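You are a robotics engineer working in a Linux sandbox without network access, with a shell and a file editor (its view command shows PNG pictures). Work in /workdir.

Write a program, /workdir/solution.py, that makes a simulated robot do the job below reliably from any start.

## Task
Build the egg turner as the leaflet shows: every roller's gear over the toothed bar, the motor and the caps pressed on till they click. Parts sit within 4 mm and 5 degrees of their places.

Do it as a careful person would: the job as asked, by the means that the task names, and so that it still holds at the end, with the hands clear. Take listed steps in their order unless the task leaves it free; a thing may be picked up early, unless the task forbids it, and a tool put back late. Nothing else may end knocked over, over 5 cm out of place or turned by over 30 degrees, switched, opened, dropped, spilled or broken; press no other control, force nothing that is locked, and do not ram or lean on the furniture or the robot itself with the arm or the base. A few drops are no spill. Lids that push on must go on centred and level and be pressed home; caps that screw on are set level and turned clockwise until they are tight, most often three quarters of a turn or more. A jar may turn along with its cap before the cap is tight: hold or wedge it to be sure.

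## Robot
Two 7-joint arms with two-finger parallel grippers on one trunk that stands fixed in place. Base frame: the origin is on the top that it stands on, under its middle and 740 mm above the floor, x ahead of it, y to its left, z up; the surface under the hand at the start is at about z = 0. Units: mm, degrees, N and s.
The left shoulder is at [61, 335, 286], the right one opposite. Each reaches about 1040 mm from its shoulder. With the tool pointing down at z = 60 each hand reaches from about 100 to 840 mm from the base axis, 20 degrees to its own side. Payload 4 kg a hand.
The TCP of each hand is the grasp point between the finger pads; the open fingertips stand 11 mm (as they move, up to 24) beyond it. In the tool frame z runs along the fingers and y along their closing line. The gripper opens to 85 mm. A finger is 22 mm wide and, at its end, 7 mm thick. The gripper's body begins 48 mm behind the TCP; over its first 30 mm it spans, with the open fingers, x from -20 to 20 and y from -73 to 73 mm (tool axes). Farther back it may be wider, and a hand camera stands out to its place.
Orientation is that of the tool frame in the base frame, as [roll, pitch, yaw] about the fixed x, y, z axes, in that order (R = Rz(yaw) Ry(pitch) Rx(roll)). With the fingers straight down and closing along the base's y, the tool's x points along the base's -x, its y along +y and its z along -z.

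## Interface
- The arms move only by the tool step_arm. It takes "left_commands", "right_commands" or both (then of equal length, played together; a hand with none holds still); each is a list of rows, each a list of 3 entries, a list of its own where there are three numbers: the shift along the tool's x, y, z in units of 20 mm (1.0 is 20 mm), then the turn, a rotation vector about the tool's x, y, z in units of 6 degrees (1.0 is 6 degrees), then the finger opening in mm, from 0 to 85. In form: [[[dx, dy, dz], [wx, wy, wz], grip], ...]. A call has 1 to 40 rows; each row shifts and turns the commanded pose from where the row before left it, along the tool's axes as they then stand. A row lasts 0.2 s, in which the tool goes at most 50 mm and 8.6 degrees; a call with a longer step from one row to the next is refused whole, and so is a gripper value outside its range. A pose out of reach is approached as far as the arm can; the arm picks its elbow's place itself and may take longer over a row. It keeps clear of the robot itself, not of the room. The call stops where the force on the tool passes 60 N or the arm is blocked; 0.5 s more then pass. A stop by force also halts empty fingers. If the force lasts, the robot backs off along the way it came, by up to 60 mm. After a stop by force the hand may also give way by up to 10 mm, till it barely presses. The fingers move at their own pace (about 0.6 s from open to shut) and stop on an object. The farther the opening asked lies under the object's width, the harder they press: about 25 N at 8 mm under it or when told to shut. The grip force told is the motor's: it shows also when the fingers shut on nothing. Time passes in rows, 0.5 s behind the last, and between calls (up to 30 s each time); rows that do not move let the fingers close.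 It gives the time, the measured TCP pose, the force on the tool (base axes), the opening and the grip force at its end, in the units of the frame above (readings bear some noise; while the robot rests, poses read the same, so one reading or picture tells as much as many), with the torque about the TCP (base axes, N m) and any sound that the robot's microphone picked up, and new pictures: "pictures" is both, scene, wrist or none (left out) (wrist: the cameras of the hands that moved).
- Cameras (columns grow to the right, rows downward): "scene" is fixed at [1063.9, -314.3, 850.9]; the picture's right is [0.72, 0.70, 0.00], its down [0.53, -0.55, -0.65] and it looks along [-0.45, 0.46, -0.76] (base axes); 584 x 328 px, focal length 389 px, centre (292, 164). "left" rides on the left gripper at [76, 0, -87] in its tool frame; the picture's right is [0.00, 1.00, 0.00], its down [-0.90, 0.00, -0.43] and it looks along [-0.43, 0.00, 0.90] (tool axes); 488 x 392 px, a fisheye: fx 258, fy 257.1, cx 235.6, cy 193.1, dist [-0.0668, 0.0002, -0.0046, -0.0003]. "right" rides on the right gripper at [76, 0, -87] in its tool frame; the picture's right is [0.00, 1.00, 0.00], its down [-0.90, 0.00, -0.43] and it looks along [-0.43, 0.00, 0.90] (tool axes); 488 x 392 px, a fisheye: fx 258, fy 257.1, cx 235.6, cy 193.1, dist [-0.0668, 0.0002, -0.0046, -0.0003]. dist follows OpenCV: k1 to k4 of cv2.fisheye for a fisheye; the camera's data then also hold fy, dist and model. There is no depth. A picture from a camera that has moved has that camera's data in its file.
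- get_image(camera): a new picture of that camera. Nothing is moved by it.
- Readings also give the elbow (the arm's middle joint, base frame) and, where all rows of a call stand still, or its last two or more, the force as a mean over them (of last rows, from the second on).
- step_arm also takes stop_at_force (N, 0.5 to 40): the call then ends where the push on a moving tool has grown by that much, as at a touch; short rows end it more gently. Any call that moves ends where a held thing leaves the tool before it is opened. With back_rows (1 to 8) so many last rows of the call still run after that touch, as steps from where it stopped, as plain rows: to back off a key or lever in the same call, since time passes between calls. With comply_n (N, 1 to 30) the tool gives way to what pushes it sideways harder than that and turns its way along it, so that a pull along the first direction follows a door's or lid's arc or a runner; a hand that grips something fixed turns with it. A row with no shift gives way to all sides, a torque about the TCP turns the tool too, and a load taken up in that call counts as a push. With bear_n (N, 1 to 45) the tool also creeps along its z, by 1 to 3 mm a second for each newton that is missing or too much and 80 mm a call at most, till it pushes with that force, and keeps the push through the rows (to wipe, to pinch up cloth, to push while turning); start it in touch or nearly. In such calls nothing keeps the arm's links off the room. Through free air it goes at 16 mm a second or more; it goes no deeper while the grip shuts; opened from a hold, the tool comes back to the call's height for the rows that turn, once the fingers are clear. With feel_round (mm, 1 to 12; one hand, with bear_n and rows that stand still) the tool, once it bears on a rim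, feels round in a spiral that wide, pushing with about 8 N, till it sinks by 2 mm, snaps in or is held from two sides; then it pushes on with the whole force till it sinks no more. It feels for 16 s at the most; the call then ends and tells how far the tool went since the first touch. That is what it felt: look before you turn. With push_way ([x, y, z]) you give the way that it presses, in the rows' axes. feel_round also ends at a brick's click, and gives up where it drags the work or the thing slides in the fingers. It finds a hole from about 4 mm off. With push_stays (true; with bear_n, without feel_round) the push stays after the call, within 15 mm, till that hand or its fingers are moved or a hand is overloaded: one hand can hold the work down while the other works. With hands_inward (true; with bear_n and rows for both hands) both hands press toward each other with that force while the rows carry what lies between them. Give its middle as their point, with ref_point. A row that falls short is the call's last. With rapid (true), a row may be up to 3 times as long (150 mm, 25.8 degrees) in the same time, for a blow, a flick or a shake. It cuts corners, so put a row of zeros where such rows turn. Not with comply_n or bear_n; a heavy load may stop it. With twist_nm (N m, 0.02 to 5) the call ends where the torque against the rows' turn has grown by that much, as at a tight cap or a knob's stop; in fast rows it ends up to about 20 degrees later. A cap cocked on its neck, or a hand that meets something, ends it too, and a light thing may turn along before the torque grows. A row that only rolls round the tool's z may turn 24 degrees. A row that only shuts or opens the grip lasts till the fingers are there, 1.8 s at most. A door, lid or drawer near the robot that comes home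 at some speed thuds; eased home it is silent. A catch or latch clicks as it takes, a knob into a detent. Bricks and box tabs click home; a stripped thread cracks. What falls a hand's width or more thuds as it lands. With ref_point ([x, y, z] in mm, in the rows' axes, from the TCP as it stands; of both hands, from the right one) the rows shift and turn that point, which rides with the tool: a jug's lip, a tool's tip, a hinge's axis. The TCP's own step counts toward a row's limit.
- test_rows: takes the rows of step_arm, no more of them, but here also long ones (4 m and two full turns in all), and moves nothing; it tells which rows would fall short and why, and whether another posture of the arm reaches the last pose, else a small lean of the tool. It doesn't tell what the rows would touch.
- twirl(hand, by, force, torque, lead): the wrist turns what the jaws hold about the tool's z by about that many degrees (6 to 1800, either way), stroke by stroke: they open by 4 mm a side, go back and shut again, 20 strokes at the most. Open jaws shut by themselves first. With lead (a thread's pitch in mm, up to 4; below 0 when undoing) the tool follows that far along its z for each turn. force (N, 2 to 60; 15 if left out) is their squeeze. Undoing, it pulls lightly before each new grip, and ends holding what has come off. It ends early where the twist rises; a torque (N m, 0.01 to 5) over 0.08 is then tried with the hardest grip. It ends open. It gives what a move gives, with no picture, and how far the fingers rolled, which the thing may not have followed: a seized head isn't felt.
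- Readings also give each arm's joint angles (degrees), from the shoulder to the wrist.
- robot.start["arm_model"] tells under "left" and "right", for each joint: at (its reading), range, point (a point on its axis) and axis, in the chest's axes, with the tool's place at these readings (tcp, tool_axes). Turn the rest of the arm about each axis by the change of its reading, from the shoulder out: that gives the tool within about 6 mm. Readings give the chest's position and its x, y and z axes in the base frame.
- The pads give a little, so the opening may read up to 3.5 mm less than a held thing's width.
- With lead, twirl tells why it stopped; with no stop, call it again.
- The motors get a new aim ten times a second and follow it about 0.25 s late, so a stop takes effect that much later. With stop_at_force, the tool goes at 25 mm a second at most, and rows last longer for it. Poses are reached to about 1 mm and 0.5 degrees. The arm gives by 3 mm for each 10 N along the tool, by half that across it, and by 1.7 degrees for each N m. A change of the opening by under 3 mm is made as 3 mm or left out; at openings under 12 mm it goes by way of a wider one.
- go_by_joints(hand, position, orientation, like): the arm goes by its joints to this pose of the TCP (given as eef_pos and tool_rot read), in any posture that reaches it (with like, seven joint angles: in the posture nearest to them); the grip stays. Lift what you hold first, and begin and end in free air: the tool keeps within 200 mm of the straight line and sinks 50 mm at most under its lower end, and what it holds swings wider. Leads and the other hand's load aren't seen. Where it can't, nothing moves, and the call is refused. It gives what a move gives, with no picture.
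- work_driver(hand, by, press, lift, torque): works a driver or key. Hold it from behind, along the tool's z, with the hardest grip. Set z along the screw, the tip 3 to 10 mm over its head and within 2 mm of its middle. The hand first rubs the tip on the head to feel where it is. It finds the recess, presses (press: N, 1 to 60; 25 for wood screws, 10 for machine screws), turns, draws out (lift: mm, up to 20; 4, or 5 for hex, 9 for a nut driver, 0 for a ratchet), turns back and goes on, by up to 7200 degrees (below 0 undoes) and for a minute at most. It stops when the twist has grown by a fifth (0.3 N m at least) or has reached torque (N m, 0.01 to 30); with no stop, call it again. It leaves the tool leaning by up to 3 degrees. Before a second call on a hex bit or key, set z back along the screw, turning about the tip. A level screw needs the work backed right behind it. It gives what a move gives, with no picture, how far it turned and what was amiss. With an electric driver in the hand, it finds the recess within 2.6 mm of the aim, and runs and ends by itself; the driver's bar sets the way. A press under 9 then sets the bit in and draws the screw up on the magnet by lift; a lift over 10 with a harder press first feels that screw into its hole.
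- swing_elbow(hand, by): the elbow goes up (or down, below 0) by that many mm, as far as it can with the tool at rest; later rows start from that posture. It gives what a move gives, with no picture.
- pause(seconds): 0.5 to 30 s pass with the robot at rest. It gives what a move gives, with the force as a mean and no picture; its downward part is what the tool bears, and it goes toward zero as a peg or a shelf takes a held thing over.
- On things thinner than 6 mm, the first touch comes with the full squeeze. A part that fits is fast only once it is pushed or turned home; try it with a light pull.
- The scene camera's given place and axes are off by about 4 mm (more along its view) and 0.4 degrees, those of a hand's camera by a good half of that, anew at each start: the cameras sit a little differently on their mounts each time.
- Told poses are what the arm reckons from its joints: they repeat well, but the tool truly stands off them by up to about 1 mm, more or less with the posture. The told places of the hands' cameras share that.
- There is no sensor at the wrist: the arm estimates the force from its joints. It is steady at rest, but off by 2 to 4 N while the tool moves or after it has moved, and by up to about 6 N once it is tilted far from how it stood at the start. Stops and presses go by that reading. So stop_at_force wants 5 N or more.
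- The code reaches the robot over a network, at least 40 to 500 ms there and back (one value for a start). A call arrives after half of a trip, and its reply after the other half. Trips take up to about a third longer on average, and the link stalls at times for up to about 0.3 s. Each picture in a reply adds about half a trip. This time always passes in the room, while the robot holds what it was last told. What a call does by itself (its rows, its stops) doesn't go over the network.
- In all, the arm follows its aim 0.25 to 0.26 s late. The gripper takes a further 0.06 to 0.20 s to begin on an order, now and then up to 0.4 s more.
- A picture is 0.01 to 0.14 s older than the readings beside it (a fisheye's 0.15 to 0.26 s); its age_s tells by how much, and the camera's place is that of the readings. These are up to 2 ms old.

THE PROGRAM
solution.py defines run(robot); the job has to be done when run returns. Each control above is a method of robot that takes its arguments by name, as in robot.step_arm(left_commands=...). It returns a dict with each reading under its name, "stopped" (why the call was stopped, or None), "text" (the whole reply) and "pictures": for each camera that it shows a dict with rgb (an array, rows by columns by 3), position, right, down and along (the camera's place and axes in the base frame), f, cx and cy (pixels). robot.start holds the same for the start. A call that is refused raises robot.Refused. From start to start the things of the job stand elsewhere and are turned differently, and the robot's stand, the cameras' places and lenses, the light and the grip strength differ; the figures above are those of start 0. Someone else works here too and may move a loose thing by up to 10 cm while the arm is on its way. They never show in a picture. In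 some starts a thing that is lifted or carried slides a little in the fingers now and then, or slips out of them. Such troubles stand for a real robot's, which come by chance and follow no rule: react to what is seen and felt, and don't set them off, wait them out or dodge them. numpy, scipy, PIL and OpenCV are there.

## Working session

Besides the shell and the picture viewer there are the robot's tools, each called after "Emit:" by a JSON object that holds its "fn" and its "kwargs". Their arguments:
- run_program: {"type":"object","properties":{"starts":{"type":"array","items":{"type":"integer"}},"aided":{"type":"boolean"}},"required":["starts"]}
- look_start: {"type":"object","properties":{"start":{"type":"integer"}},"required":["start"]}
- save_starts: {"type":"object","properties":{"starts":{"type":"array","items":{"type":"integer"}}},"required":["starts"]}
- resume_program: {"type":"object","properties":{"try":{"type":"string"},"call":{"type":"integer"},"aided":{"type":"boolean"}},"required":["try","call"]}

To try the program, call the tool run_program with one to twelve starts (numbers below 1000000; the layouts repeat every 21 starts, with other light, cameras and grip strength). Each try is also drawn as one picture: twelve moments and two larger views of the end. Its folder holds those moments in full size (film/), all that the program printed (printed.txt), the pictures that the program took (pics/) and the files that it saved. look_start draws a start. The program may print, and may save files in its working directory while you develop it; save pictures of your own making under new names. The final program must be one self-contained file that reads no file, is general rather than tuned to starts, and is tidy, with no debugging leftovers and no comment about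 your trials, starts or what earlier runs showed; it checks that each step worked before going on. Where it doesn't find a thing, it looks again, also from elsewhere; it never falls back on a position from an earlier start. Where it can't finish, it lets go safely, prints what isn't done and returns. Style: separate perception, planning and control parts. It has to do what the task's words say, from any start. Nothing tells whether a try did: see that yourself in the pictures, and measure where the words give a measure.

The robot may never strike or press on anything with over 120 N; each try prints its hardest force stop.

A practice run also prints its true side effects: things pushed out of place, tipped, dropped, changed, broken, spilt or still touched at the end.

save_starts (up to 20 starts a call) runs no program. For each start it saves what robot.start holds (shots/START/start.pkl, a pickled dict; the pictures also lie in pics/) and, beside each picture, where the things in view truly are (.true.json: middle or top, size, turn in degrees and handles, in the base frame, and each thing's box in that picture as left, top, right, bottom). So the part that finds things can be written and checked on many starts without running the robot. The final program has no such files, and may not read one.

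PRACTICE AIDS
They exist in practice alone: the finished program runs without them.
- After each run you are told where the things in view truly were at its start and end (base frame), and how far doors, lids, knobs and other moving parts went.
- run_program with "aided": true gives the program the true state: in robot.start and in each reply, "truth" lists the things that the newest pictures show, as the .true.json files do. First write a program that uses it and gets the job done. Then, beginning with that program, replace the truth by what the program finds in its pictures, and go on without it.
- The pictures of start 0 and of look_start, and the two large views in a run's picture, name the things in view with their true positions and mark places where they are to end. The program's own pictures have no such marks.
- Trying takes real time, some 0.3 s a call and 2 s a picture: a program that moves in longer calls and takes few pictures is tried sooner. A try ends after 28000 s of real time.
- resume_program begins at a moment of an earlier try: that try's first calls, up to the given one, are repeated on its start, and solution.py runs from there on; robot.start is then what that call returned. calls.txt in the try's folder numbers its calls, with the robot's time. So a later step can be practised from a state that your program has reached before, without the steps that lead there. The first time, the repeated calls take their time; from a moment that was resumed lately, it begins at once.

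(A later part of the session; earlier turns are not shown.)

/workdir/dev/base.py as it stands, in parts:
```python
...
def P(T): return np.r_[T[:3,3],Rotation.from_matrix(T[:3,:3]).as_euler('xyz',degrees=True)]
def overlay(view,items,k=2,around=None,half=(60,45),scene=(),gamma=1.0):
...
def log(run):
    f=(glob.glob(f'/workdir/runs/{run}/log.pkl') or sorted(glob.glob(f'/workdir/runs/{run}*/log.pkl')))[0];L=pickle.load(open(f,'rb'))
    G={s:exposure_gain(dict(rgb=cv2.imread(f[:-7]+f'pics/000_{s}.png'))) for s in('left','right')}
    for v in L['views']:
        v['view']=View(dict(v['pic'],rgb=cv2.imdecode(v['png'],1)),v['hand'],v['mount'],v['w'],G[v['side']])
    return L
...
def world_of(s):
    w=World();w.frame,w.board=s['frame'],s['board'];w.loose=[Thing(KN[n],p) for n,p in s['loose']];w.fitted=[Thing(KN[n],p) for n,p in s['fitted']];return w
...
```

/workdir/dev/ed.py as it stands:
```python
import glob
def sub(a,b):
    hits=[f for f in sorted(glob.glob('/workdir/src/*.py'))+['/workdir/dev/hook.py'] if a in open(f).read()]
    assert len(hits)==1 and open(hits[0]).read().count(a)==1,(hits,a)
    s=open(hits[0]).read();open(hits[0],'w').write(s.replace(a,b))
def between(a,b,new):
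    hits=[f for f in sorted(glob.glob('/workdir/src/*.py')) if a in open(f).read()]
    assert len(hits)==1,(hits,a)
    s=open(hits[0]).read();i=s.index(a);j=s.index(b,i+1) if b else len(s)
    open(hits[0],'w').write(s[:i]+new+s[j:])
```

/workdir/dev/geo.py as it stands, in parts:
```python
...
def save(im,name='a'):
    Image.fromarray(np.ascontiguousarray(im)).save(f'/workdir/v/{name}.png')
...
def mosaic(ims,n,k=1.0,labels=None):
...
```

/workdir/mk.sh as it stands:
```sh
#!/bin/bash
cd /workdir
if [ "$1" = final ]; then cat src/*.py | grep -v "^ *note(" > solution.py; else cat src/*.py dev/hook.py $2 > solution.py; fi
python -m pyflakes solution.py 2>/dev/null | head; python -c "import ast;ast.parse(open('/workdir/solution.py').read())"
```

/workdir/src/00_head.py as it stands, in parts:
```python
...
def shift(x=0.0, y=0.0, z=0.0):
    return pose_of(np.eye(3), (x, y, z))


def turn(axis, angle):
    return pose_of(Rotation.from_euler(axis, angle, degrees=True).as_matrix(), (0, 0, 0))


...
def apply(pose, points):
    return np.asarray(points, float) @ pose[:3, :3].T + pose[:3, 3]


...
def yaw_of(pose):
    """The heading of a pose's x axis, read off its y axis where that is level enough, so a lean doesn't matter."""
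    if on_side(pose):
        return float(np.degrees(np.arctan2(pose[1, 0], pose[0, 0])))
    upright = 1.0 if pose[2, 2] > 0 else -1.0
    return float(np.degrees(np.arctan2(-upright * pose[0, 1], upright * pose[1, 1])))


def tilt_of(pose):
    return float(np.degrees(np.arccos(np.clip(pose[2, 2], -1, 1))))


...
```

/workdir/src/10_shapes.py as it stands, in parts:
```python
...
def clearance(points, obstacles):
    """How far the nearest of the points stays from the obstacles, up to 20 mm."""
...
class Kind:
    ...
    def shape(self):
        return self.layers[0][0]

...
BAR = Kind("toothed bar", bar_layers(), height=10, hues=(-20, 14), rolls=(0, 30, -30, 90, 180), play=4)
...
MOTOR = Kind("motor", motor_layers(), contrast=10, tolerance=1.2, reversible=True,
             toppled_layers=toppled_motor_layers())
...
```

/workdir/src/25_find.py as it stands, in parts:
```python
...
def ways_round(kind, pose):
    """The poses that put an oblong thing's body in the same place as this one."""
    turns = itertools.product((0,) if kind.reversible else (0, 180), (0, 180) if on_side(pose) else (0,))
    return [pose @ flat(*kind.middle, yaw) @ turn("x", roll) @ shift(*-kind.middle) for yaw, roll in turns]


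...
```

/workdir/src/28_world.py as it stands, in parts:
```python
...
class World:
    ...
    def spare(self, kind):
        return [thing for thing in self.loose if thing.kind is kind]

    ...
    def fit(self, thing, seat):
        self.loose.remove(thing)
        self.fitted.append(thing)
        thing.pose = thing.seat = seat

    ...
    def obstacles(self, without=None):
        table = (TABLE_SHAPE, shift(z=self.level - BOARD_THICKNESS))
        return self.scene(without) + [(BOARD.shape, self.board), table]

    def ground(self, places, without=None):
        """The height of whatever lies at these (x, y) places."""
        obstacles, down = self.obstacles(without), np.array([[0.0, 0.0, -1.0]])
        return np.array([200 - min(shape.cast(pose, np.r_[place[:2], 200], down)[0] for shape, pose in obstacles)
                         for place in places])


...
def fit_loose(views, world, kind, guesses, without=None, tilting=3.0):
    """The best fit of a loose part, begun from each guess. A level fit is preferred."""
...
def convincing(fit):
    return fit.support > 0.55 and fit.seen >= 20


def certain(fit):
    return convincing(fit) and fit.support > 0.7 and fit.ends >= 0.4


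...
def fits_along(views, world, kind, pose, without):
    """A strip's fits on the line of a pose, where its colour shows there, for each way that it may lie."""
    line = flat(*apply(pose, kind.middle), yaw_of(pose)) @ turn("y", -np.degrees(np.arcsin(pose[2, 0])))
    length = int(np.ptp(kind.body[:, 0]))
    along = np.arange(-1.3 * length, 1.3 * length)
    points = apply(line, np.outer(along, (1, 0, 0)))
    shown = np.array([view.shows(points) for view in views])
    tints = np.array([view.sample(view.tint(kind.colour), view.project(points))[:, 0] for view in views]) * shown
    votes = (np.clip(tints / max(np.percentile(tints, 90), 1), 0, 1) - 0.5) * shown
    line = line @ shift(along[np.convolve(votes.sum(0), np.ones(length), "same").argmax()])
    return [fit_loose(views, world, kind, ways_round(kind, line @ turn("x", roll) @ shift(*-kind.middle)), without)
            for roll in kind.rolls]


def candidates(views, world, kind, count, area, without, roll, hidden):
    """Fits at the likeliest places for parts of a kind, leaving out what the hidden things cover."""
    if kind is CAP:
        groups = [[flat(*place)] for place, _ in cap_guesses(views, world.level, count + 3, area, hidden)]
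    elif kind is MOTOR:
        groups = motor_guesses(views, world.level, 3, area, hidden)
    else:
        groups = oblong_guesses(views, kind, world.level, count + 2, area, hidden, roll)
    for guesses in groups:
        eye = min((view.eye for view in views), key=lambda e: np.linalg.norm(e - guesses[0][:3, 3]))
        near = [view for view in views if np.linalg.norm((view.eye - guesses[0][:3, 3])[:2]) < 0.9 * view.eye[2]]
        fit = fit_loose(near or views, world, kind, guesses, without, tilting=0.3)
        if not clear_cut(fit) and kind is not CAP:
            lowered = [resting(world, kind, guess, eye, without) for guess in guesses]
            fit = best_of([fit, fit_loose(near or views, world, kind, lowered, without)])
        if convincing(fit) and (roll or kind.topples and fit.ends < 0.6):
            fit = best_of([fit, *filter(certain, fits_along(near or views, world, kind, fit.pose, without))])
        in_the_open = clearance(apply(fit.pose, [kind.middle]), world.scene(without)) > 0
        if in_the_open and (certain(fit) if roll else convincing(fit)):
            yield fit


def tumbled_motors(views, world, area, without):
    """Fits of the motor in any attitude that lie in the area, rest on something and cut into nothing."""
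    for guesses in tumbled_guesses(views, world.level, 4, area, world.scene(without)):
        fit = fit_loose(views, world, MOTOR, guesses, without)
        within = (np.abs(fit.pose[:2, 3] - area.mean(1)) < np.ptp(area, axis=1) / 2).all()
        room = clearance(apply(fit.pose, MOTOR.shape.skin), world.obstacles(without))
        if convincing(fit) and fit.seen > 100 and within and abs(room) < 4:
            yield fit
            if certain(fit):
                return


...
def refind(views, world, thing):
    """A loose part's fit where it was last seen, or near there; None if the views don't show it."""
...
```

```bash
cd /workdir/dev; cat > e.py <<'E'
from ed import *
sub('''    """A strip's fits on the line of a pose, where its colour shows there, for each way that it may lie."""''',
    '''    """A strip's sound fits on the line of a pose, where its colour shows there, for each way that it may lie."""''')
sub('''    return [fit_loose(views, world, kind, ways_round(kind, line @ turn("x", roll) @ shift(*-kind.middle)), without)
            for roll in kind.rolls]
''','''    fits = [fit_loose(views, world, kind, [guess], without) for roll in kind.rolls
            for guess in ways_round(kind, line @ turn("x", roll) @ shift(*-kind.middle))]
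    return [fit for fit in fits if certain(fit) and world.room(kind, fit.pose, without) > -8]
''')
sub('''*filter(certain, fits_along(near or views, world, kind, fit.pose, without))])''','''*fits_along(near or views, world, kind, fit.pose, without)])''')
sub('''        room = clearance(apply(fit.pose, MOTOR.shape.skin), world.obstacles(without))
        if convincing(fit) and fit.seen > 100 and within and abs(room) < 4:
''','''        if convincing(fit) and fit.seen > 100 and within and abs(world.room(MOTOR, fit.pose, without)) < 4:
''')
sub('''    def ground(self, places, without=None):
''','''    def room(self, kind, pose, without=None):
        """How far a part in a pose stays from all else; below 0 by as much as it cuts into something."""
        return clearance(apply(pose, kind.shape.skin), self.obstacles(without))

    def ground(self, places, without=None):
''')
E
python e.py; cd ..; cat > dev/t.py <<'E'
from base import *
from multiprocessing import Pool
def one(a):
    run,i=a;L=log(run);V=L['views'];out=[]
    for j in (i-4,i-2):
        if V[j]['who'][0]!='examine' or V[j+1]['who'][0]!='examine': continue
        w=world_of(V[j]['state']);th=w.spare(BAR)[0];vs=[V[j]['view'],V[j+1]['view']]
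        f=refind(vs,w,th)
        tr=[(np.round(t['centre']).astype(int).tolist(),t.get('yaw'),t.get('tilt')) for t in V[j]['truth'] if 'bar' in t['name']]
        out.append('%s %d from %s -> %s yaw %.0f tilt %.0f  %.2f %.2f room %.1f true %s'%(run,j,P(th.pose),np.round(apply(f.pose,(0,0,21.5))),yaw_of(f.pose),tilt_of(f.pose),f.support,f.ends,w.room(BAR,f.pose,th),tr))
    return out
with Pool(2) as p:
    for o in p.imap(one,[('034_start726',19),('034_start735',22),('034_start741',45)]): print('\n'.join(o))
ims=[]
for run,i in [('034_start726',19),('034_start735',22),('034_start741',45)]:
    V=log(run)['views'];ims+=[overlay(V[j]['view'],[],k=1,gamma=.9) for j in (i-4,i-2,i-1)]
save(mosaic(ims,3))
E
OMP_NUM_THREADS=1 python dev/t.py 2>&1 | tail -60
```

```text
034_start726 15 from [509.27 204.92  14.91   0.    -1.   112.4 ] -> [512. 189.  30.] yaw 91 tilt 167  0.94 0.70 room 0.7 true [([512, 188, 29], 92.0, 167)]
034_start726 17 from [512.08 184.44  50.69 179.56  12.77 -88.3 ] -> [512. 189.  31.] yaw -88 tilt 167  0.97 0.92 room -18.6 true [([512, 188, 29], 92.0, 167)]
034_start735 18 from [461.82 174.68  13.45   0.     0.    89.8 ] -> [504. 191.  37.] yaw 105 tilt 8  0.88 0.74 room -1.5 true [([503, 190, 37], 105.0, 4)]
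034_start735 20 from [ 500.9   190.78   23.04 -177.69    1.34  -75.25] -> [501. 192.   2.] yaw -75 tilt 177  0.93 0.76 room -22.2 true [([503, 190, 37], 105.0, 4)]
034_start741 41 from [520.11 213.13  15.84   0.    -1.   117.6 ] -> [522. 232.  37.] yaw 95 tilt 159  0.95 0.81 room -1.1 true [([523, 232, 37], 99.0, 157)]
034_start741 43 from [ 518.13  226.48   56.71 -178.42   15.    -81.41] -> [518. 232.  36.] yaw -82 tilt 165  0.98 1.00 room -19.2 true [([523, 232, 37], 99.0, 157)]
```

View /workdir/v/a.png

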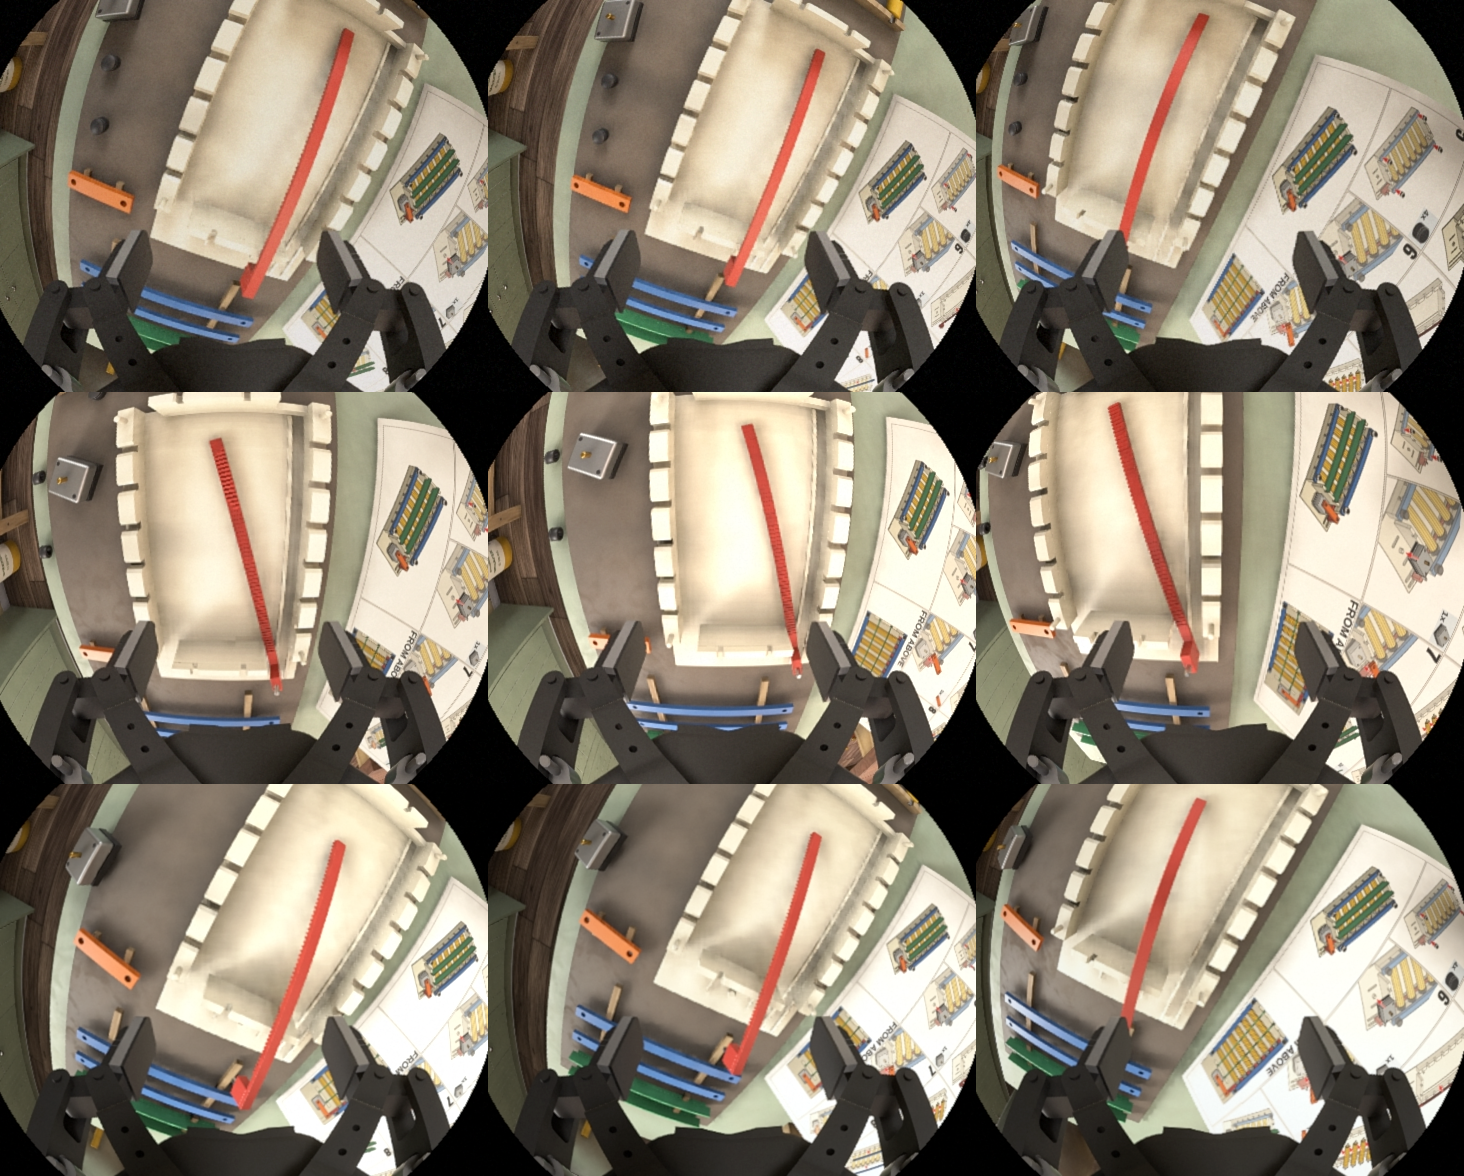

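```bash
cd /workdir; ./mk.sh final; python dev/lint.py; awk 'length>120' solution.py; cp solution.py dev/final_v3.py; rm -rf src_bak8; cp -r src src_bak8; ./mk.sh dev dev/drop2_hook.py
```

```text
unused top ['run']
Shape []; Kind []; View []; Marks []; Fit []; TopMap []; Thing []; World []; Grasp []; Move []; Trouble []; Arm []; Job []; 
tumbled_poses unused {'score'} undefined set()
```

Emit:
{"fn": "run_program", "kwargs": {"starts": [840,845,850,855,858,860], "aided": true}}

```text
start 840: the program ran to its end; ended at 1312 s after 533 calls; force stops 0; side effects: none; picture: runs/035_start840/film.png
truly, at the start (base frame, mm): toothed bar middle [581.0, 380.0, 41.0], turned 180.0 degrees; egg roller middle [710.0, -135.0, 26.0], turned 180.0 degrees; egg roller middle [658.0, -135.0, 26.0], turned 180.0 degrees; egg roller middle [606.0, -135.0, 26.0], turned 180.0 degrees; egg roller middle [554.0, -135.0, 26.0], turned 180.0 degrees; egg roller middle [502.0, -135.0, 26.0], turned 180.0 degrees; egg roller middle [450.0, -135.0, 26.0], turned 180.0 degrees; keeper strip middle [580.0, 430.0, 23.0], turned 180.0 degrees; lane divider middle [580.0, 532.0, 24.0], turned 180.0 degrees; keeper strip middle [580.0, 482.0, 23.0], turned 180.0 degrees; lane divider middle [580.0, 578.0, 24.0], turned 180.0 degrees; drive arm middle [690.0, 300.0, 22.0], turned 90.0 degrees; push cap middle [662.0, -22.0, 17.0], turned -104.0 degrees; push cap middle [609.0, -22.0, 17.0], turned 85.0 degrees; push cap middle [757.0, 59.0, 8.0], turned 86.0 degrees; push cap middle [758.0, 156.0, 8.0], turned -93.0 degrees
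truly, at the end (base frame, mm): toothed bar middle [462.0, 175.0, 35.0], turned 90.0 degrees; egg roller middle [530.0, 60.0, 33.0], turned 90.0 degrees; egg roller middle [531.0, 96.0, 33.0], turned 90.0 degrees; egg roller middle [530.0, 132.0, 33.0], turned 90.0 degrees; egg roller middle [530.0, 240.0, 33.0], turned 90.0 degrees; egg roller middle [530.0, 204.0, 33.0], turned 90.0 degrees; egg roller middle [531.0, 167.0, 33.0], turned 90.0 degrees; keeper strip middle [448.0, 149.0, 47.0], turned 90.0 degrees; lane divider middle [510.0, 149.0, 61.0], turned 90.0 degrees; keeper strip middle [612.0, 149.0, 47.0], turned 90.0 degrees; lane divider middle [560.0, 150.0, 61.0], turned 90.0 degrees; drive arm middle [496.0, 304.0, 48.0], turned 90.0 degrees; push cap middle [448.0, 266.0, 59.0], turned -57.0 degrees; push cap middle [612.0, 267.0, 59.0], turned -170.0 degrees; push cap middle [612.0, 33.0, 59.0], turned -48.0 degrees; push cap middle [448.0, 32.0, 59.0], turned -133.0 degrees
 t1278] pick left lane divider cost 0.0 [580. 576.  24.]
  held 1.00/1.00/70  [-0.1  0.1 -0.1 -0.   0.1  0. ]
  down lane divider [-0.  -0.1  0.1] [ 0.6 -1.9  0.8] False
  gap 0.6 1.00/1.00/70
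  check lane divider 0.86/0.84/409 [-0.5  0.4 -0.3] [-0.3  0.4  1.8]
  review drive arm 0.96/1.00/163 [ 0.1  0.1 -0.1] [0.1 0.3 0.9]
  review lane divider 0.95/1.00/377 [ 0.7 -0.8  0.4] [-0.3 -0.8  0.5]
  review lane divider 0.99/0.94/524 [-0.9 -0.3 -0.2] [-0.3 -0.3  0.3]
The egg turner is built.
cpu 219

start 845: the program ran to its end; ended at 1329 s after 510 calls; force stops 0; side effects: none; picture: runs/035_start845/film.png
truly, at the start (base frame, mm): toothed bar middle [581.0, 330.0, 41.0], turned 180.0 degrees; egg roller middle [710.0, -185.0, 26.0], turned 180.0 degrees; egg roller middle [658.0, -185.0, 26.0], turned 180.0 degrees; egg roller middle [606.0, -185.0, 26.0], turned 180.0 degrees; egg roller middle [554.0, -185.0, 26.0], turned 180.0 degrees; egg roller middle [502.0, -185.0, 26.0], turned 180.0 degrees; egg roller middle [450.0, -185.0, 26.0], turned 180.0 degrees; keeper strip middle [580.0, 380.0, 23.0], turned 180.0 degrees; lane divider middle [580.0, 482.0, 24.0], turned 180.0 degrees; keeper strip middle [580.0, 432.0, 23.0], turned 180.0 degrees; lane divider middle [580.0, 528.0, 24.0], turned 180.0 degrees; drive arm middle [690.0, 250.0, 22.0], turned 90.0 degrees; push cap middle [749.0, -309.0, 8.0], turned 149.0 degrees; push cap middle [719.0, 18.0, 17.0], turned -53.0 degrees; push cap middle [659.0, -58.0, 17.0], turned 169.0 degrees; push cap middle [723.0, -26.0, 17.0], turned -96.0 degrees
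truly, at the end (base frame, mm): toothed bar middle [463.0, 127.0, 35.0], turned 90.0 degrees; egg roller middle [531.0, 11.0, 33.0], turned 90.0 degrees; egg roller middle [531.0, 47.0, 33.0], turned 90.0 degrees; egg roller middle [531.0, 83.0, 33.0], turned 90.0 degrees; egg roller middle [531.0, 118.0, 33.0], turned 90.0 degrees; egg roller middle [531.0, 190.0, 33.0], turned -90.0 degrees; egg roller middle [531.0, 154.0, 33.0], turned 90.0 degrees; keeper strip middle [449.0, 101.0, 47.0], turned 90.0 degrees; lane divider middle [511.0, 101.0, 61.0], turned 90.0 degrees; keeper strip middle [613.0, 99.0, 47.0], turned 90.0 degrees; lane divider middle [562.0, 101.0, 61.0], turned 90.0 degrees; drive arm middle [497.0, 256.0, 48.0], turned 89.0 degrees; push cap middle [449.0, -17.0, 59.0], turned 178.0 degrees; push cap middle [613.0, 217.0, 59.0], turned -23.0 degrees; push cap middle [613.0, -17.0, 59.0], turned -144.0 degrees; push cap middle [449.0, 217.0, 59.0], turned -67.0 degrees
v198 t1295] pick left lane divider cost 0.0 [580. 528.  25.]
  held 0.96/1.00/102  [-0.  -0.  -0.1  0.   0.1 -0. ]
  down lane divider [ 0.7 -0.1  0.9] [1.4 0.8 2.9] False
  gap 1.2 0.98/1.00/102
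  check lane divider 0.99/0.97/355 [0.4 0.8 0.4] [0.3 0.8 1.2]
  review drive arm 0.85/1.00/183 [ 0.1 -0.6  1.1] [ 0.1 -0.5  1.9]
  review lane divider 0.98/0.89/518 [-0.1  0.  -0.5] [-0.6  0.   0.9]
  review lane divider 1.00/1.00/395 [ 0.8  0.7 -0.7] [ 0.8  0.7 -0.1]
The egg turner is built.
cpu 314

start 850: the program ran to its end; ended at 1335 s after 494 calls; force stops 0; side effects: none; picture: runs/035_start850/film.png
truly, at the start (base frame, mm): toothed bar middle [580.0, 380.0, 41.0], turned -180.0 degrees; egg roller middle [711.0, -135.0, 26.0], turned -180.0 degrees; egg roller middle [659.0, -135.0, 26.0], turned -180.0 degrees; egg roller middle [607.0, -135.0, 26.0], turned -180.0 degrees; egg roller middle [555.0, -135.0, 26.0], turned -180.0 degrees; egg roller middle [503.0, -135.0, 26.0], turned -180.0 degrees; egg roller middle [451.0, -135.0, 26.0], turned -180.0 degrees; keeper strip middle [580.0, 430.0, 23.0], turned -180.0 degrees; lane divider middle [580.0, 532.0, 24.0], turned -180.0 degrees; keeper strip middle [580.0, 482.0, 23.0], turned -180.0 degrees; lane divider middle [580.0, 578.0, 24.0], turned -180.0 degrees; drive arm middle [690.0, 300.0, 22.0], turned 90.0 degrees; push cap middle [751.0, 182.0, 8.0], turned -90.0 degrees; push cap middle [739.0, -10.0, 17.0], turned -24.0 degrees; push cap middle [635.0, -22.0, 17.0], turned 121.0 degrees; push cap middle [709.0, 235.0, 17.0], turned 72.0 degrees
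truly, at the end (base frame, mm): toothed bar middle [463.0, 176.0, 35.0], turned 90.0 degrees; egg roller middle [531.0, 60.0, 33.0], turned 90.0 degrees; egg roller middle [532.0, 97.0, 33.0], turned 90.0 degrees; egg roller middle [531.0, 133.0, 33.0], turned 90.0 degrees; egg roller middle [531.0, 241.0, 33.0], turned 90.0 degrees; egg roller middle [532.0, 204.0, 33.0], turned -90.0 degrees; egg roller middle [532.0, 169.0, 33.0], turned 90.0 degrees; keeper strip middle [450.0, 150.0, 47.0], turned 90.0 degrees; lane divider middle [512.0, 151.0, 61.0], turned 90.0 degrees; keeper strip middle [614.0, 151.0, 47.0], turned 90.0 degrees; lane divider middle [561.0, 151.0, 61.0], turned 90.0 degrees; drive arm middle [498.0, 305.0, 48.0], turned 90.0 degrees; push cap middle [613.0, 33.0, 59.0], turned 169.0 degrees; push cap middle [449.0, 33.0, 59.0], turned 8.0 degrees; push cap middle [613.0, 267.0, 59.0], turned 166.0 degrees; push cap middle [449.0, 267.0, 59.0], turned -167.0 degrees
293] pick left lane divider cost 0.0 [580. 579.  24.]
  held 1.00/1.00/106  [ 0.1 -0.  -0.   0.   0.  -0. ]
  down lane divider [ 0.3 -0.3 -0.2] [ 1.2 -1.9  2.6] False
  gap -0.2 1.00/1.00/106
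  check lane divider 0.85/0.81/405 [-0.1  0.5  0.2] [-0.2  0.5  1.3]
  review drive arm 0.88/0.95/178 [ 0.7 -0.4 -0. ] [ 0.7 -0.1  1.2]
  review lane divider 0.96/0.83/527 [ 0.7  0.6 -0.2] [0.3 0.6 0.8]
  review lane divider 0.99/1.00/394 [ 0.1  0.6 -0.2] [ 0.6  0.6 -0.5]
The egg turner is built.
cpu 153

start 855: the program ran to its end; ended at 1205 s after 464 calls; force stops 0; side effects: none; picture: runs/035_start855/film.png
truly, at the start (base frame, mm): toothed bar middle [581.0, 380.0, 41.0], turned 180.0 degrees; egg roller middle [710.0, -135.0, 26.0], turned 180.0 degrees; egg roller middle [658.0, -135.0, 26.0], turned 180.0 degrees; egg roller middle [606.0, -135.0, 26.0], turned 180.0 degrees; egg roller middle [554.0, -135.0, 26.0], turned 180.0 degrees; egg roller middle [502.0, -135.0, 26.0], turned 180.0 degrees; egg roller middle [450.0, -135.0, 26.0], turned 180.0 degrees; keeper strip middle [580.0, 430.0, 23.0], turned 180.0 degrees; lane divider middle [580.0, 532.0, 24.0], turned 180.0 degrees; keeper strip middle [580.0, 482.0, 23.0], turned 180.0 degrees; lane divider middle [580.0, 578.0, 24.0], turned 180.0 degrees; drive arm middle [690.0, 300.0, 22.0], turned 90.0 degrees; push cap middle [685.0, 5.0, 17.0], turned 90.0 degrees; push cap middle [739.0, -15.0, 17.0], turned -144.0 degrees; push cap middle [735.0, 93.0, 17.0], turned -159.0 degrees; push cap middle [589.0, -9.0, 17.0], turned 68.0 degrees
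truly, at the end (base frame, mm): toothed bar middle [463.0, 176.0, 35.0], turned 90.0 degrees; egg roller middle [530.0, 59.0, 33.0], turned 90.0 degrees; egg roller middle [531.0, 96.0, 33.0], turned 90.0 degrees; egg roller middle [531.0, 132.0, 33.0], turned 90.0 degrees; egg roller middle [531.0, 239.0, 33.0], turned 90.0 degrees; egg roller middle [531.0, 204.0, 33.0], turned 90.0 degrees; egg roller middle [531.0, 168.0, 33.0], turned 90.0 degrees; keeper strip middle [449.0, 149.0, 47.0], turned 90.0 degrees; lane divider middle [511.0, 150.0, 61.0], turned 90.0 degrees; keeper strip middle [613.0, 149.0, 47.0], turned 90.0 degrees; lane divider middle [561.0, 150.0, 61.0], turned 90.0 degrees; drive arm middle [497.0, 305.0, 48.0], turned 89.0 degrees; push cap middle [613.0, 267.0, 59.0], turned 119.0 degrees; push cap middle [613.0, 33.0, 59.0], turned -114.0 degrees; push cap middle [449.0, 33.0, 59.0], turned -146.0 degrees; push cap middle [449.0, 267.0, 59.0], turned 119.0 degrees
v172 t1164] pick left lane divider cost 0.0 [580. 578.  23.]
  held 0.99/1.00/111  [ 0.  -0.1 -0.1  0.   0.1 -0.1]
  down lane divider [ 0.1 -0.4 -0.2] [ 1.  -0.8  3.9] False
  gap 0.3 1.00/1.00/112
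  check lane divider 0.97/0.84/357 [ 0.6  0.6 -0.4] [-0.5  0.6  0.5]
  review drive arm 0.86/0.97/183 [ 0.4 -0.8  0.3] [ 0.4 -0.6  1.4]
  review lane divider 0.99/1.00/534 [0.6 0.1 0.2] [0.1 0.1 0.9]
  review lane divider 0.98/0.81/393 [0.4 0.7 0.3] [-0.5  0.7  0.3]
The egg turner is built.
cpu 139

start 858: the program ran to its end; ended at 1135 s after 493 calls; force stops 0; side effects: none; picture: runs/035_start858/film.png
truly, at the start (base frame, mm): toothed bar middle [580.0, 380.0, 41.0], turned -180.0 degrees; egg roller middle [711.0, -135.0, 26.0], turned -180.0 degrees; egg roller middle [659.0, -135.0, 26.0], turned -180.0 degrees; egg roller middle [607.0, -135.0, 26.0], turned -180.0 degrees; egg roller middle [555.0, -135.0, 26.0], turned -180.0 degrees; egg roller middle [503.0, -135.0, 26.0], turned -180.0 degrees; egg roller middle [451.0, -135.0, 26.0], turned -180.0 degrees; keeper strip middle [580.0, 430.0, 23.0], turned -180.0 degrees; lane divider middle [580.0, 532.0, 24.0], turned -180.0 degrees; keeper strip middle [580.0, 482.0, 23.0], turned -180.0 degrees; lane divider middle [580.0, 578.0, 24.0], turned -180.0 degrees; drive arm middle [690.0, 300.0, 22.0], turned 90.0 degrees; push cap middle [718.0, 263.0, 17.0], turned 110.0 degrees; push cap middle [656.0, 3.0, 17.0], turned -19.0 degrees; push cap middle [595.0, -10.0, 17.0], turned 136.0 degrees; push cap middle [758.0, 375.0, 8.0], turned 73.0 degrees
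truly, at the end (base frame, mm): toothed bar middle [462.0, 176.0, 35.0], turned 90.0 degrees; egg roller middle [530.0, 60.0, 33.0], turned -90.0 degrees; egg roller middle [530.0, 96.0, 33.0], turned 90.0 degrees; egg roller middle [531.0, 132.0, 33.0], turned 90.0 degrees; egg roller middle [531.0, 240.0, 33.0], turned 90.0 degrees; egg roller middle [530.0, 204.0, 33.0], turned 90.0 degrees; egg roller middle [531.0, 168.0, 33.0], turned 90.0 degrees; keeper strip middle [449.0, 149.0, 47.0], turned 90.0 degrees; lane divider middle [511.0, 151.0, 61.0], turned 90.0 degrees; keeper strip middle [613.0, 149.0, 47.0], turned 90.0 degrees; lane divider middle [561.0, 150.0, 61.0], turned 90.0 degrees; drive arm middle [496.0, 305.0, 48.0], turned 89.0 degrees; push cap middle [613.0, 266.0, 59.0], turned -171.0 degrees; push cap middle [449.0, 267.0, 59.0], turned 21.0 degrees; push cap middle [447.0, 33.0, 59.0], turned -165.0 degrees; push cap middle [611.0, 32.0, 59.0], turned -50.0 degrees
r 
[c476 v176 t1101] pick left lane divider cost 0.0 [581. 580.  24.]
  held 0.81/1.00/111  [-0.6 -0.2 -0.1  0.   0.1 -0.2]
  down lane divider [ 0.3 -0.1  0.2] [-0.3 -2.9  2.2] False
  gap 0.2 1.00/1.00/111
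  check lane divider 0.97/0.84/356 [0.3 0.8 1.4] [0.1 0.8 1.3]
  review drive arm 0.81/0.89/183 [-0.9 -1.2  0. ] [-0.9 -0.8  1.8]
  review lane divider 0.98/0.90/522 [0.2 0.8 1. ] [0.3 0.8 0.5]
  review lane divider 1.00/1.00/391 [0.1 1.1 1.5] [0.5 1.1 0.2]
The egg turner is built.
cpu 177

start 860: the program ran to its end; ended at 1274 s after 475 calls; force stops 0; side effects: none; picture: runs/035_start860/film.png
truly, at the start (base frame, mm): toothed bar middle [581.0, 380.0, 41.0], turned 180.0 degrees; egg roller middle [710.0, -135.0, 26.0], turned 180.0 degrees; egg roller middle [658.0, -135.0, 26.0], turned 180.0 degrees; egg roller middle [606.0, -135.0, 26.0], turned 180.0 degrees; egg roller middle [554.0, -135.0, 26.0], turned 180.0 degrees; egg roller middle [502.0, -135.0, 26.0], turned 180.0 degrees; egg roller middle [450.0, -135.0, 26.0], turned 180.0 degrees; keeper strip middle [580.0, 430.0, 23.0], turned 180.0 degrees; lane divider middle [580.0, 532.0, 24.0], turned 180.0 degrees; keeper strip middle [580.0, 482.0, 23.0], turned 180.0 degrees; lane divider middle [580.0, 578.0, 24.0], turned 180.0 degrees; drive arm middle [690.0, 300.0, 22.0], turned 90.0 degrees; push cap middle [734.0, 105.0, 17.0], turned -3.0 degrees; push cap middle [725.0, -24.0, 17.0], turned -23.0 degrees; push cap middle [683.0, 43.0, 17.0], turned 104.0 degrees; push cap middle [715.0, 169.0, 17.0], turned -55.0 degrees
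truly, at the end (base frame, mm): toothed bar middle [463.0, 174.0, 35.0], turned 90.0 degrees; egg roller middle [531.0, 60.0, 33.0], turned 90.0 degrees; egg roller middle [531.0, 96.0, 33.0], turned 90.0 degrees; egg roller middle [531.0, 132.0, 33.0], turned 90.0 degrees; egg roller middle [531.0, 204.0, 33.0], turned 90.0 degrees; egg roller middle [531.0, 168.0, 33.0], turned 90.0 degrees; egg roller middle [531.0, 240.0, 33.0], turned 90.0 degrees; keeper strip middle [449.0, 149.0, 47.0], turned 90.0 degrees; lane divider middle [512.0, 149.0, 61.0], turned 90.0 degrees; keeper strip middle [613.0, 149.0, 47.0], turned 90.0 degrees; lane divider middle [561.0, 151.0, 61.0], turned 90.0 degrees; drive arm middle [497.0, 304.0, 48.0], turned 91.0 degrees; push cap middle [613.0, 267.0, 59.0], turned 15.0 degrees; push cap middle [449.0, 33.0, 59.0], turned 23.0 degrees; push cap middle [613.0, 33.0, 59.0], turned 21.0 degrees; push cap middle [449.0, 267.0, 59.0], turned -51.0 degrees
] pick left lane divider cost 0.0 [580. 577.  23.]
  held 1.00/1.00/109  [ 0.  -0.  -0.1  0.   0.1 -0. ]
  down lane divider [-0.  -0.2 -0.6] [-0.8 -1.3 -1.5] False
  gap -0.4 1.00/1.00/109
  check lane divider 0.97/0.84/355 [ 0.6  0.7 -0.6] [ 0.1  0.7 -0.1]
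  review drive arm 0.85/0.96/191 [ 0.4 -0.6 -0.1] [ 0.4 -0.4  0.7]
  review lane divider 0.96/0.73/513 [ 0.8 -1.  -0.1] [ 0.7 -1.   0.1]
  review lane divider 0.98/0.82/398 [ 0.7  0.8 -0.5] [ 0.2  0.8 -0.4]
The egg turner is built.
cpu 300
```

```bash
cd /workdir; for s in 840 845 850 855 858 860; do echo == $s $(grep -c DROP runs/035_start$s/printed.txt) drops; grep -E "Trouble|GAVE" runs/035_start$s/printed.txt | cut -c1-110 | grep -v "dropped"; done; sed -n 145,207p src/25_find.py; cat src/00_head.py src/40_control.py
```

```text
== 840 9 drops
Trouble: there is no way to take the cap.
Trouble: there is no way to take the cap.
Trouble: there is no way to take the cap.
== 845 9 drops
Trouble: there is no way to take the cap.
Trouble: a cap isn't where it was.
Trouble: a cap isn't where it was.
Trouble: a cap isn't where it was.
Trouble: the right arm didn't arrive: stopped in row 1 (right hand): the held thing left the tool; the command
== 850 9 drops
== 855 9 drops
== 858 9 drops
Trouble: the toothed bar didn't go down into its place.
Trouble: the drive arm didn't go down into its place.
Trouble: the left arm didn't arrive: stopped in row 3 (left hand): the held thing left the tool; the commanded
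== 860 9 drops
Trouble: a toothed bar isn't where it was.
Trouble: a cap isn't where it was.


def tumbled_poses(views, place, count):
    """The motor's poses near a place, in any attitude, whose outlines meet the most edges."""
    attitudes = [turn("z", yaw) @ turn(axis, tilt)
                 for axis in "xy" for tilt in (10, 35, 60, 90, 120, 150) for yaw in range(0, 360, 20)]
    poses = [shift(*place) @ attitude @ shift(z=-MOTOR_TOP / 2) for attitude in attitudes]
    shifts = box(range(-32, 33, 4), range(-32, 33, 4), (-3, 7, 20, 35))
    scores = np.zeros((len(poses), len(shifts)))
    for view in views:
        offsets = np.round(view.project(place + shifts) - view.project(place)).astype(int)
        margin = np.abs(offsets).max()
        for shape, colour in MOTOR.toppled_layers:
            fields = edge_fields(view, colour, 3 * view.focal[0] / np.linalg.norm(place - view.eye)) - 0.4
            fields = np.pad(fields, ((0, 0), (margin, margin), (margin, margin)))
            for score, pose in zip(scores, poses):
                _, pixels, normals = outline(view, shape, pose, None)
                ways = np.round(np.arctan2(normals[:, 1], normals[:, 0]) * 6 / np.pi).astype(int) % 12
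                cells = np.ravel_multi_index((ways, *(np.round(pixels[:, ::-1].T).astype(int) + margin)), fields.shape)
                score += fields.take(cells[:, None] + offsets @ (1, fields.shape[2])).sum(0)
    return [shift(*shifts[scores[k].argmax()]) @ poses[k] for k in np.argsort(-scores.max(1))[:count]]


def tumbled_guesses(views, board_z, count, area, scene):
    """Poses in which the motor may lie where edges that belong to no known thing run in several ways."""
    corners, weight = 0.0, 0.5
    for view in views:
        top = TopMap([view], board_z + 20, 2.0, area, scene)
        clear = cv2.erode(top.seen.astype(np.float32), np.ones((5, 5)))
        light = np.log(np.maximum(-tint("soot", top.rgb), 0) + 40)
        x, y = (np.clip(slope, -0.12, 0.12) * clear for slope in np.gradient(light))
        xx, xy, yy = (top.blurred(product, 15) for product in (x * x, x * y, y * y))
        corners, weight = corners + np.sqrt(np.maximum(xx * yy - xy * xy, 0)), weight + top.blurred(clear, 15)
    top.seen[:] = True
    for place, _ in top.peaks(corners / weight, 60, count):
        near = sorted(views, key=lambda view: np.linalg.norm(view.eye - place))
        yield tumbled_poses([view for view in near if view.inside(view.project(place))][:3], place, 8)


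def cap_guesses(views, board_z, count, area, scene):
    """Places of small dark things, sharply edged all round, that belong to no known thing."""
    found = []
    for view in views:
        near = [(max(low, middle - 220), min(high, middle + 220)) for (low, high), middle in zip(area, view.eye)]
        if min(high - low for low, high in near) < 30:
            continue
        top = TopMap([view], board_z + 7, 1.0, near, scene)
        clear = cv2.erode(top.seen.astype(np.float32), np.ones((7, 7)))
        light = top.blurred(np.log(np.maximum(-tint("soot", top.rgb), 0) + 40), 0.8)
        steps = []
        for angle in np.arange(0, 360, 22.5):
            way = heading(angle)
            rise = (top.moved(light, 1.8 * way) - top.moved(light, -1.8 * way)) * clear
            steps.append(np.max([top.moved(rise, radius * way) for radius in (7.5, 9, 10.5, 12)], axis=0))
        score = np.sort(steps, axis=0)[3:8].mean(0) * clear
        found += [(place, float(score[cell])) for place, cell in top.peaks(top.blurred(score, 1), 15, count)]
    kept = []
    for place, score in sorted(found, key=lambda item: -item[1]):
        if all(np.linalg.norm(place - other) > 15 for other, _ in kept):
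            kept.append((place, score))
    return kept[:count]


"""Build the egg turner of the leaflet with two arms and their hand cameras.

Parts of the program: the kit's shapes, perception (finding and fitting those shapes in
pictures), planning (grasps, free places, routes), control (the arms) and the job itself.
Lengths are in mm and angles in degrees. A pose is a 4 x 4 matrix in the base frame.
"""
import contextlib
import dataclasses
import functools
import itertools

import cv2
import numpy as np
from scipy.ndimage import map_coordinates, maximum_filter1d
from scipy.spatial import ConvexHull
from scipy.spatial.transform import Rotation


# ======================================================================================
# Poses
# ======================================================================================

def pose_of(axes, place):
    pose = np.eye(4)
    pose[:3, :3], pose[:3, 3] = axes, place
    return pose


def shift(x=0.0, y=0.0, z=0.0):
    return pose_of(np.eye(3), (x, y, z))


def turn(axis, angle):
    return pose_of(Rotation.from_euler(axis, angle, degrees=True).as_matrix(), (0, 0, 0))


def flat(x, y, z, yaw=0.0):
    return shift(x, y, z) @ turn("z", yaw)


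def nudge(six):
    """The pose made of a shift and a rotation vector."""
    return pose_of(Rotation.from_rotvec(np.radians(six[3:6])).as_matrix(), six[:3])


def six_of(pose):
    return np.r_[pose[:3, 3], np.degrees(Rotation.from_matrix(pose[:3, :3]).as_rotvec())]


def inverse(pose):
    return pose_of(pose[:3, :3].T, -pose[:3, :3].T @ pose[:3, 3])


def apply(pose, points):
    return np.asarray(points, float) @ pose[:3, :3].T + pose[:3, 3]


def on_side(pose):
    return abs(pose[2, 1]) > 0.72


def yaw_of(pose):
    """The heading of a pose's x axis, read off its y axis where that is level enough, so a lean doesn't matter."""
    if on_side(pose):
        return float(np.degrees(np.arctan2(pose[1, 0], pose[0, 0])))
    upright = 1.0 if pose[2, 2] > 0 else -1.0
    return float(np.degrees(np.arctan2(-upright * pose[0, 1], upright * pose[1, 1])))


def tilt_of(pose):
    return float(np.degrees(np.arccos(np.clip(pose[2, 2], -1, 1))))


def wrap(angle, period=360.0):
    return (angle + period / 2) % period - period / 2


def apart(a, b):
    """The level distance between two poses."""
    return float(np.hypot(*(a[:2, 3] - b[:2, 3])))


def hand_pose(place, yaw, lean=0.0):
    """Fingers down, the camera's side toward yaw; a lean swings the fingers toward that side."""
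    return flat(*place, yaw) @ turn("x", 180) @ turn("y", lean)


# ======================================================================================
# Control
# ======================================================================================

STIFFNESS = 2.1                 # of an arm that presses down, in N per mm


class Trouble(Exception):
    """A step didn't go as planned; the job backs off, looks and tries again."""


class Arm:
    """One arm with its gripper and its camera.

    Rows build on the pose last commanded, which the robot doesn't tell. aim is the arm's own
    account of it; each arrival, which scatters a little, corrects that account by a share.
    """

    def __init__(self, robot, side):
        self.robot, self.side = robot, side
        self.grip, self.clicks = 85.0, 0
        self._read(robot.start)
        self._forget_aim()
        picture = robot.start["pictures"][side]
        axes = Rotation.from_matrix(np.transpose([picture[k] for k in ("right", "down", "along")])).as_matrix()
        self.mount, self.gain = inverse(self.pose) @ pose_of(axes, picture["position"]), exposure_gain(picture)

    def _read(self, reply):
        self.reply = reply
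        rotation = Rotation.from_euler("xyz", reply[self.side + "_tool_rot"], degrees=True)
        self.pose = pose_of(rotation.as_matrix(), reply[self.side + "_eef_pos"])
        self.opening = reply[self.side + "_grip_width"]
        self.force = np.asarray(reply[self.side + "_force"], float)
        self.joints = np.asarray(reply[self.side + "_joint angles"], float)
        sounds = [line for line in reply["text"].lower().splitlines() if line.startswith("heard")]
        self.clicks += any(word in line for line in sounds for word in ("click", "snap"))

    def _forget_aim(self):
        self.aim, self.arrivals = self.pose, 0

    def _rows(self, way, pace):
        rows, last = [], self.aim
        for pose in way:
            step = six_of(inverse(last) @ pose)
            count = max(1, int(np.ceil(max(np.linalg.norm(step[:3]) / pace, np.linalg.norm(step[3:]) / 8.4))))
            for k in range(count):
                along = nudge(step * k / count)[:3, :3].T @ step[:3]
                rows.append([(along / count / 20).tolist(), (step[3:] / count / 6).tolist(), self.grip])
            last = pose
        return rows

    def move(self, *way, grip=None, still=0, pace=48.0, **options):
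        """Go through the poses in straight lines. Tells why the robot stopped, if it did."""
        self.grip = self.grip if grip is None else float(np.clip(grip, 0, 85))
        rows = self._rows(way, pace) + [[[0, 0, 0], [0, 0, 0], self.grip]] * still
        self.aim = way[-1] if way else self.aim
        while rows:
            batch, rows = rows[:40], rows[40:]
            wanted = {k: v for k, v in options.items() if k != "pictures" or not rows}
            try:
                self._read(self.robot.step_arm(**{self.side + "_commands": batch}, **wanted))
            except self.robot.Refused as refusal:
                self._forget_aim()
                raise Trouble(f"the {self.side} arm refused a move: {refusal}") from refusal
            if self.reply["stopped"]:
                self._forget_aim()
                return self.reply["stopped"]
        return None

    def miss(self, goal):
        """How far the tool is from a goal; a degree counts as two millimetres."""
        return float(np.linalg.norm(six_of(inverse(goal) @ self.pose) * (1, 1, 1, 2, 2, 2)))

    def go(self, *way, **options):
        """A move through free air, which has to arrive."""
        stopped = self.move(*way, **options)
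        if way and not stopped and self.miss(way[-1]) > 4:
            self._forget_aim()
            stopped = self.move(way[-1], **options)
        if stopped or (way and self.miss(way[-1]) > 6):
            self._forget_aim()
            raise Trouble(f"the {self.side} arm didn't arrive: {stopped or 'it fell short'}")
        if way:
            self.arrivals += 1
            self.aim = self.aim @ nudge(max(0.25, 1 / self.arrivals) * six_of(inverse(self.aim) @ self.pose))

    def travel(self, goal, **options):
        """Up, across at a clear height and down again."""
        start, end = raised(self.pose), raised(goal)
        way = [start, start] if start[2, 3] > self.pose[2, 3] + 1 else []
        way += route(self.side, start, end)
        self.go(*way, *([end, goal] if end[2, 3] > goal[2, 3] + 1 else []), **options)

    def withdraw(self, back):
        """Draw the fingers back in the tool's own axes, and go aside."""
        self.move(self.pose @ back, pace=8)
        self.travel(self.park_pose)

    def view(self):
        return View(self.reply["pictures"][self.side], self.pose, self.mount, self.opening, self.gain)

    def look(self, goal=None, direct=False, **options):
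        """Come to rest, at a goal if there is one, and take a picture."""
        if goal is None or direct:
            self.go(*([] if goal is None else [goal]), still=3, pictures="wrist", **options)
        else:
            self.travel(goal, still=3, pictures="wrist", **options)
        return self.view()

    def unwind(self):
        """Go aside by the joints, into the plain posture with the elbow up; failing that, by rows."""
        goal = self.park_pose
        sign, outward = (-1 if self.side == "left" else 1), bearing(self.side, goal)
        like = [sign * outward, 25, 0, 90, 0, 65, sign * wrap(yaw_of(goal) - outward)]
        orientation = Rotation.from_matrix(goal[:3, :3]).as_euler("xyz", degrees=True)
        self.go(raised(self.pose, 230))
        try:
            self._read(self.robot.go_by_joints(hand=self.side, position=goal[:3, 3].tolist(),
                                               orientation=orientation.tolist(), like=like))
            self._forget_aim()
        except self.robot.Refused:
            self.travel(goal)

    @property
    def park_pose(self):
        return hand_pose((480, 480 if self.side == "left" else -480, 280), 0)

    def feel(self, goal, force=6.0, pace=4.0, **options):
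        """Move slowly toward a goal till something is touched. Tells how far over the goal it ended."""
        self.move(goal, stop_at_force=force, pace=pace, still=1, **options)
        return self.pose[2, 3] - goal[2, 3]

    def press(self, forces, **options):
        """Bear down with one force after the other till a click is heard; then ease off."""
        clicks = self.clicks
        for force in forces:
            stopped = self.move(still=8, bear_n=force, push_way=(-self.pose[2, :3]).tolist(), **options)
            if stopped or self.clicks > clicks:
                break
        self._forget_aim()
        self.move(shift(z=max(0.0, self.force[2] - 3) / STIFFNESS) @ self.pose, pace=5)
        self._forget_aim()
```

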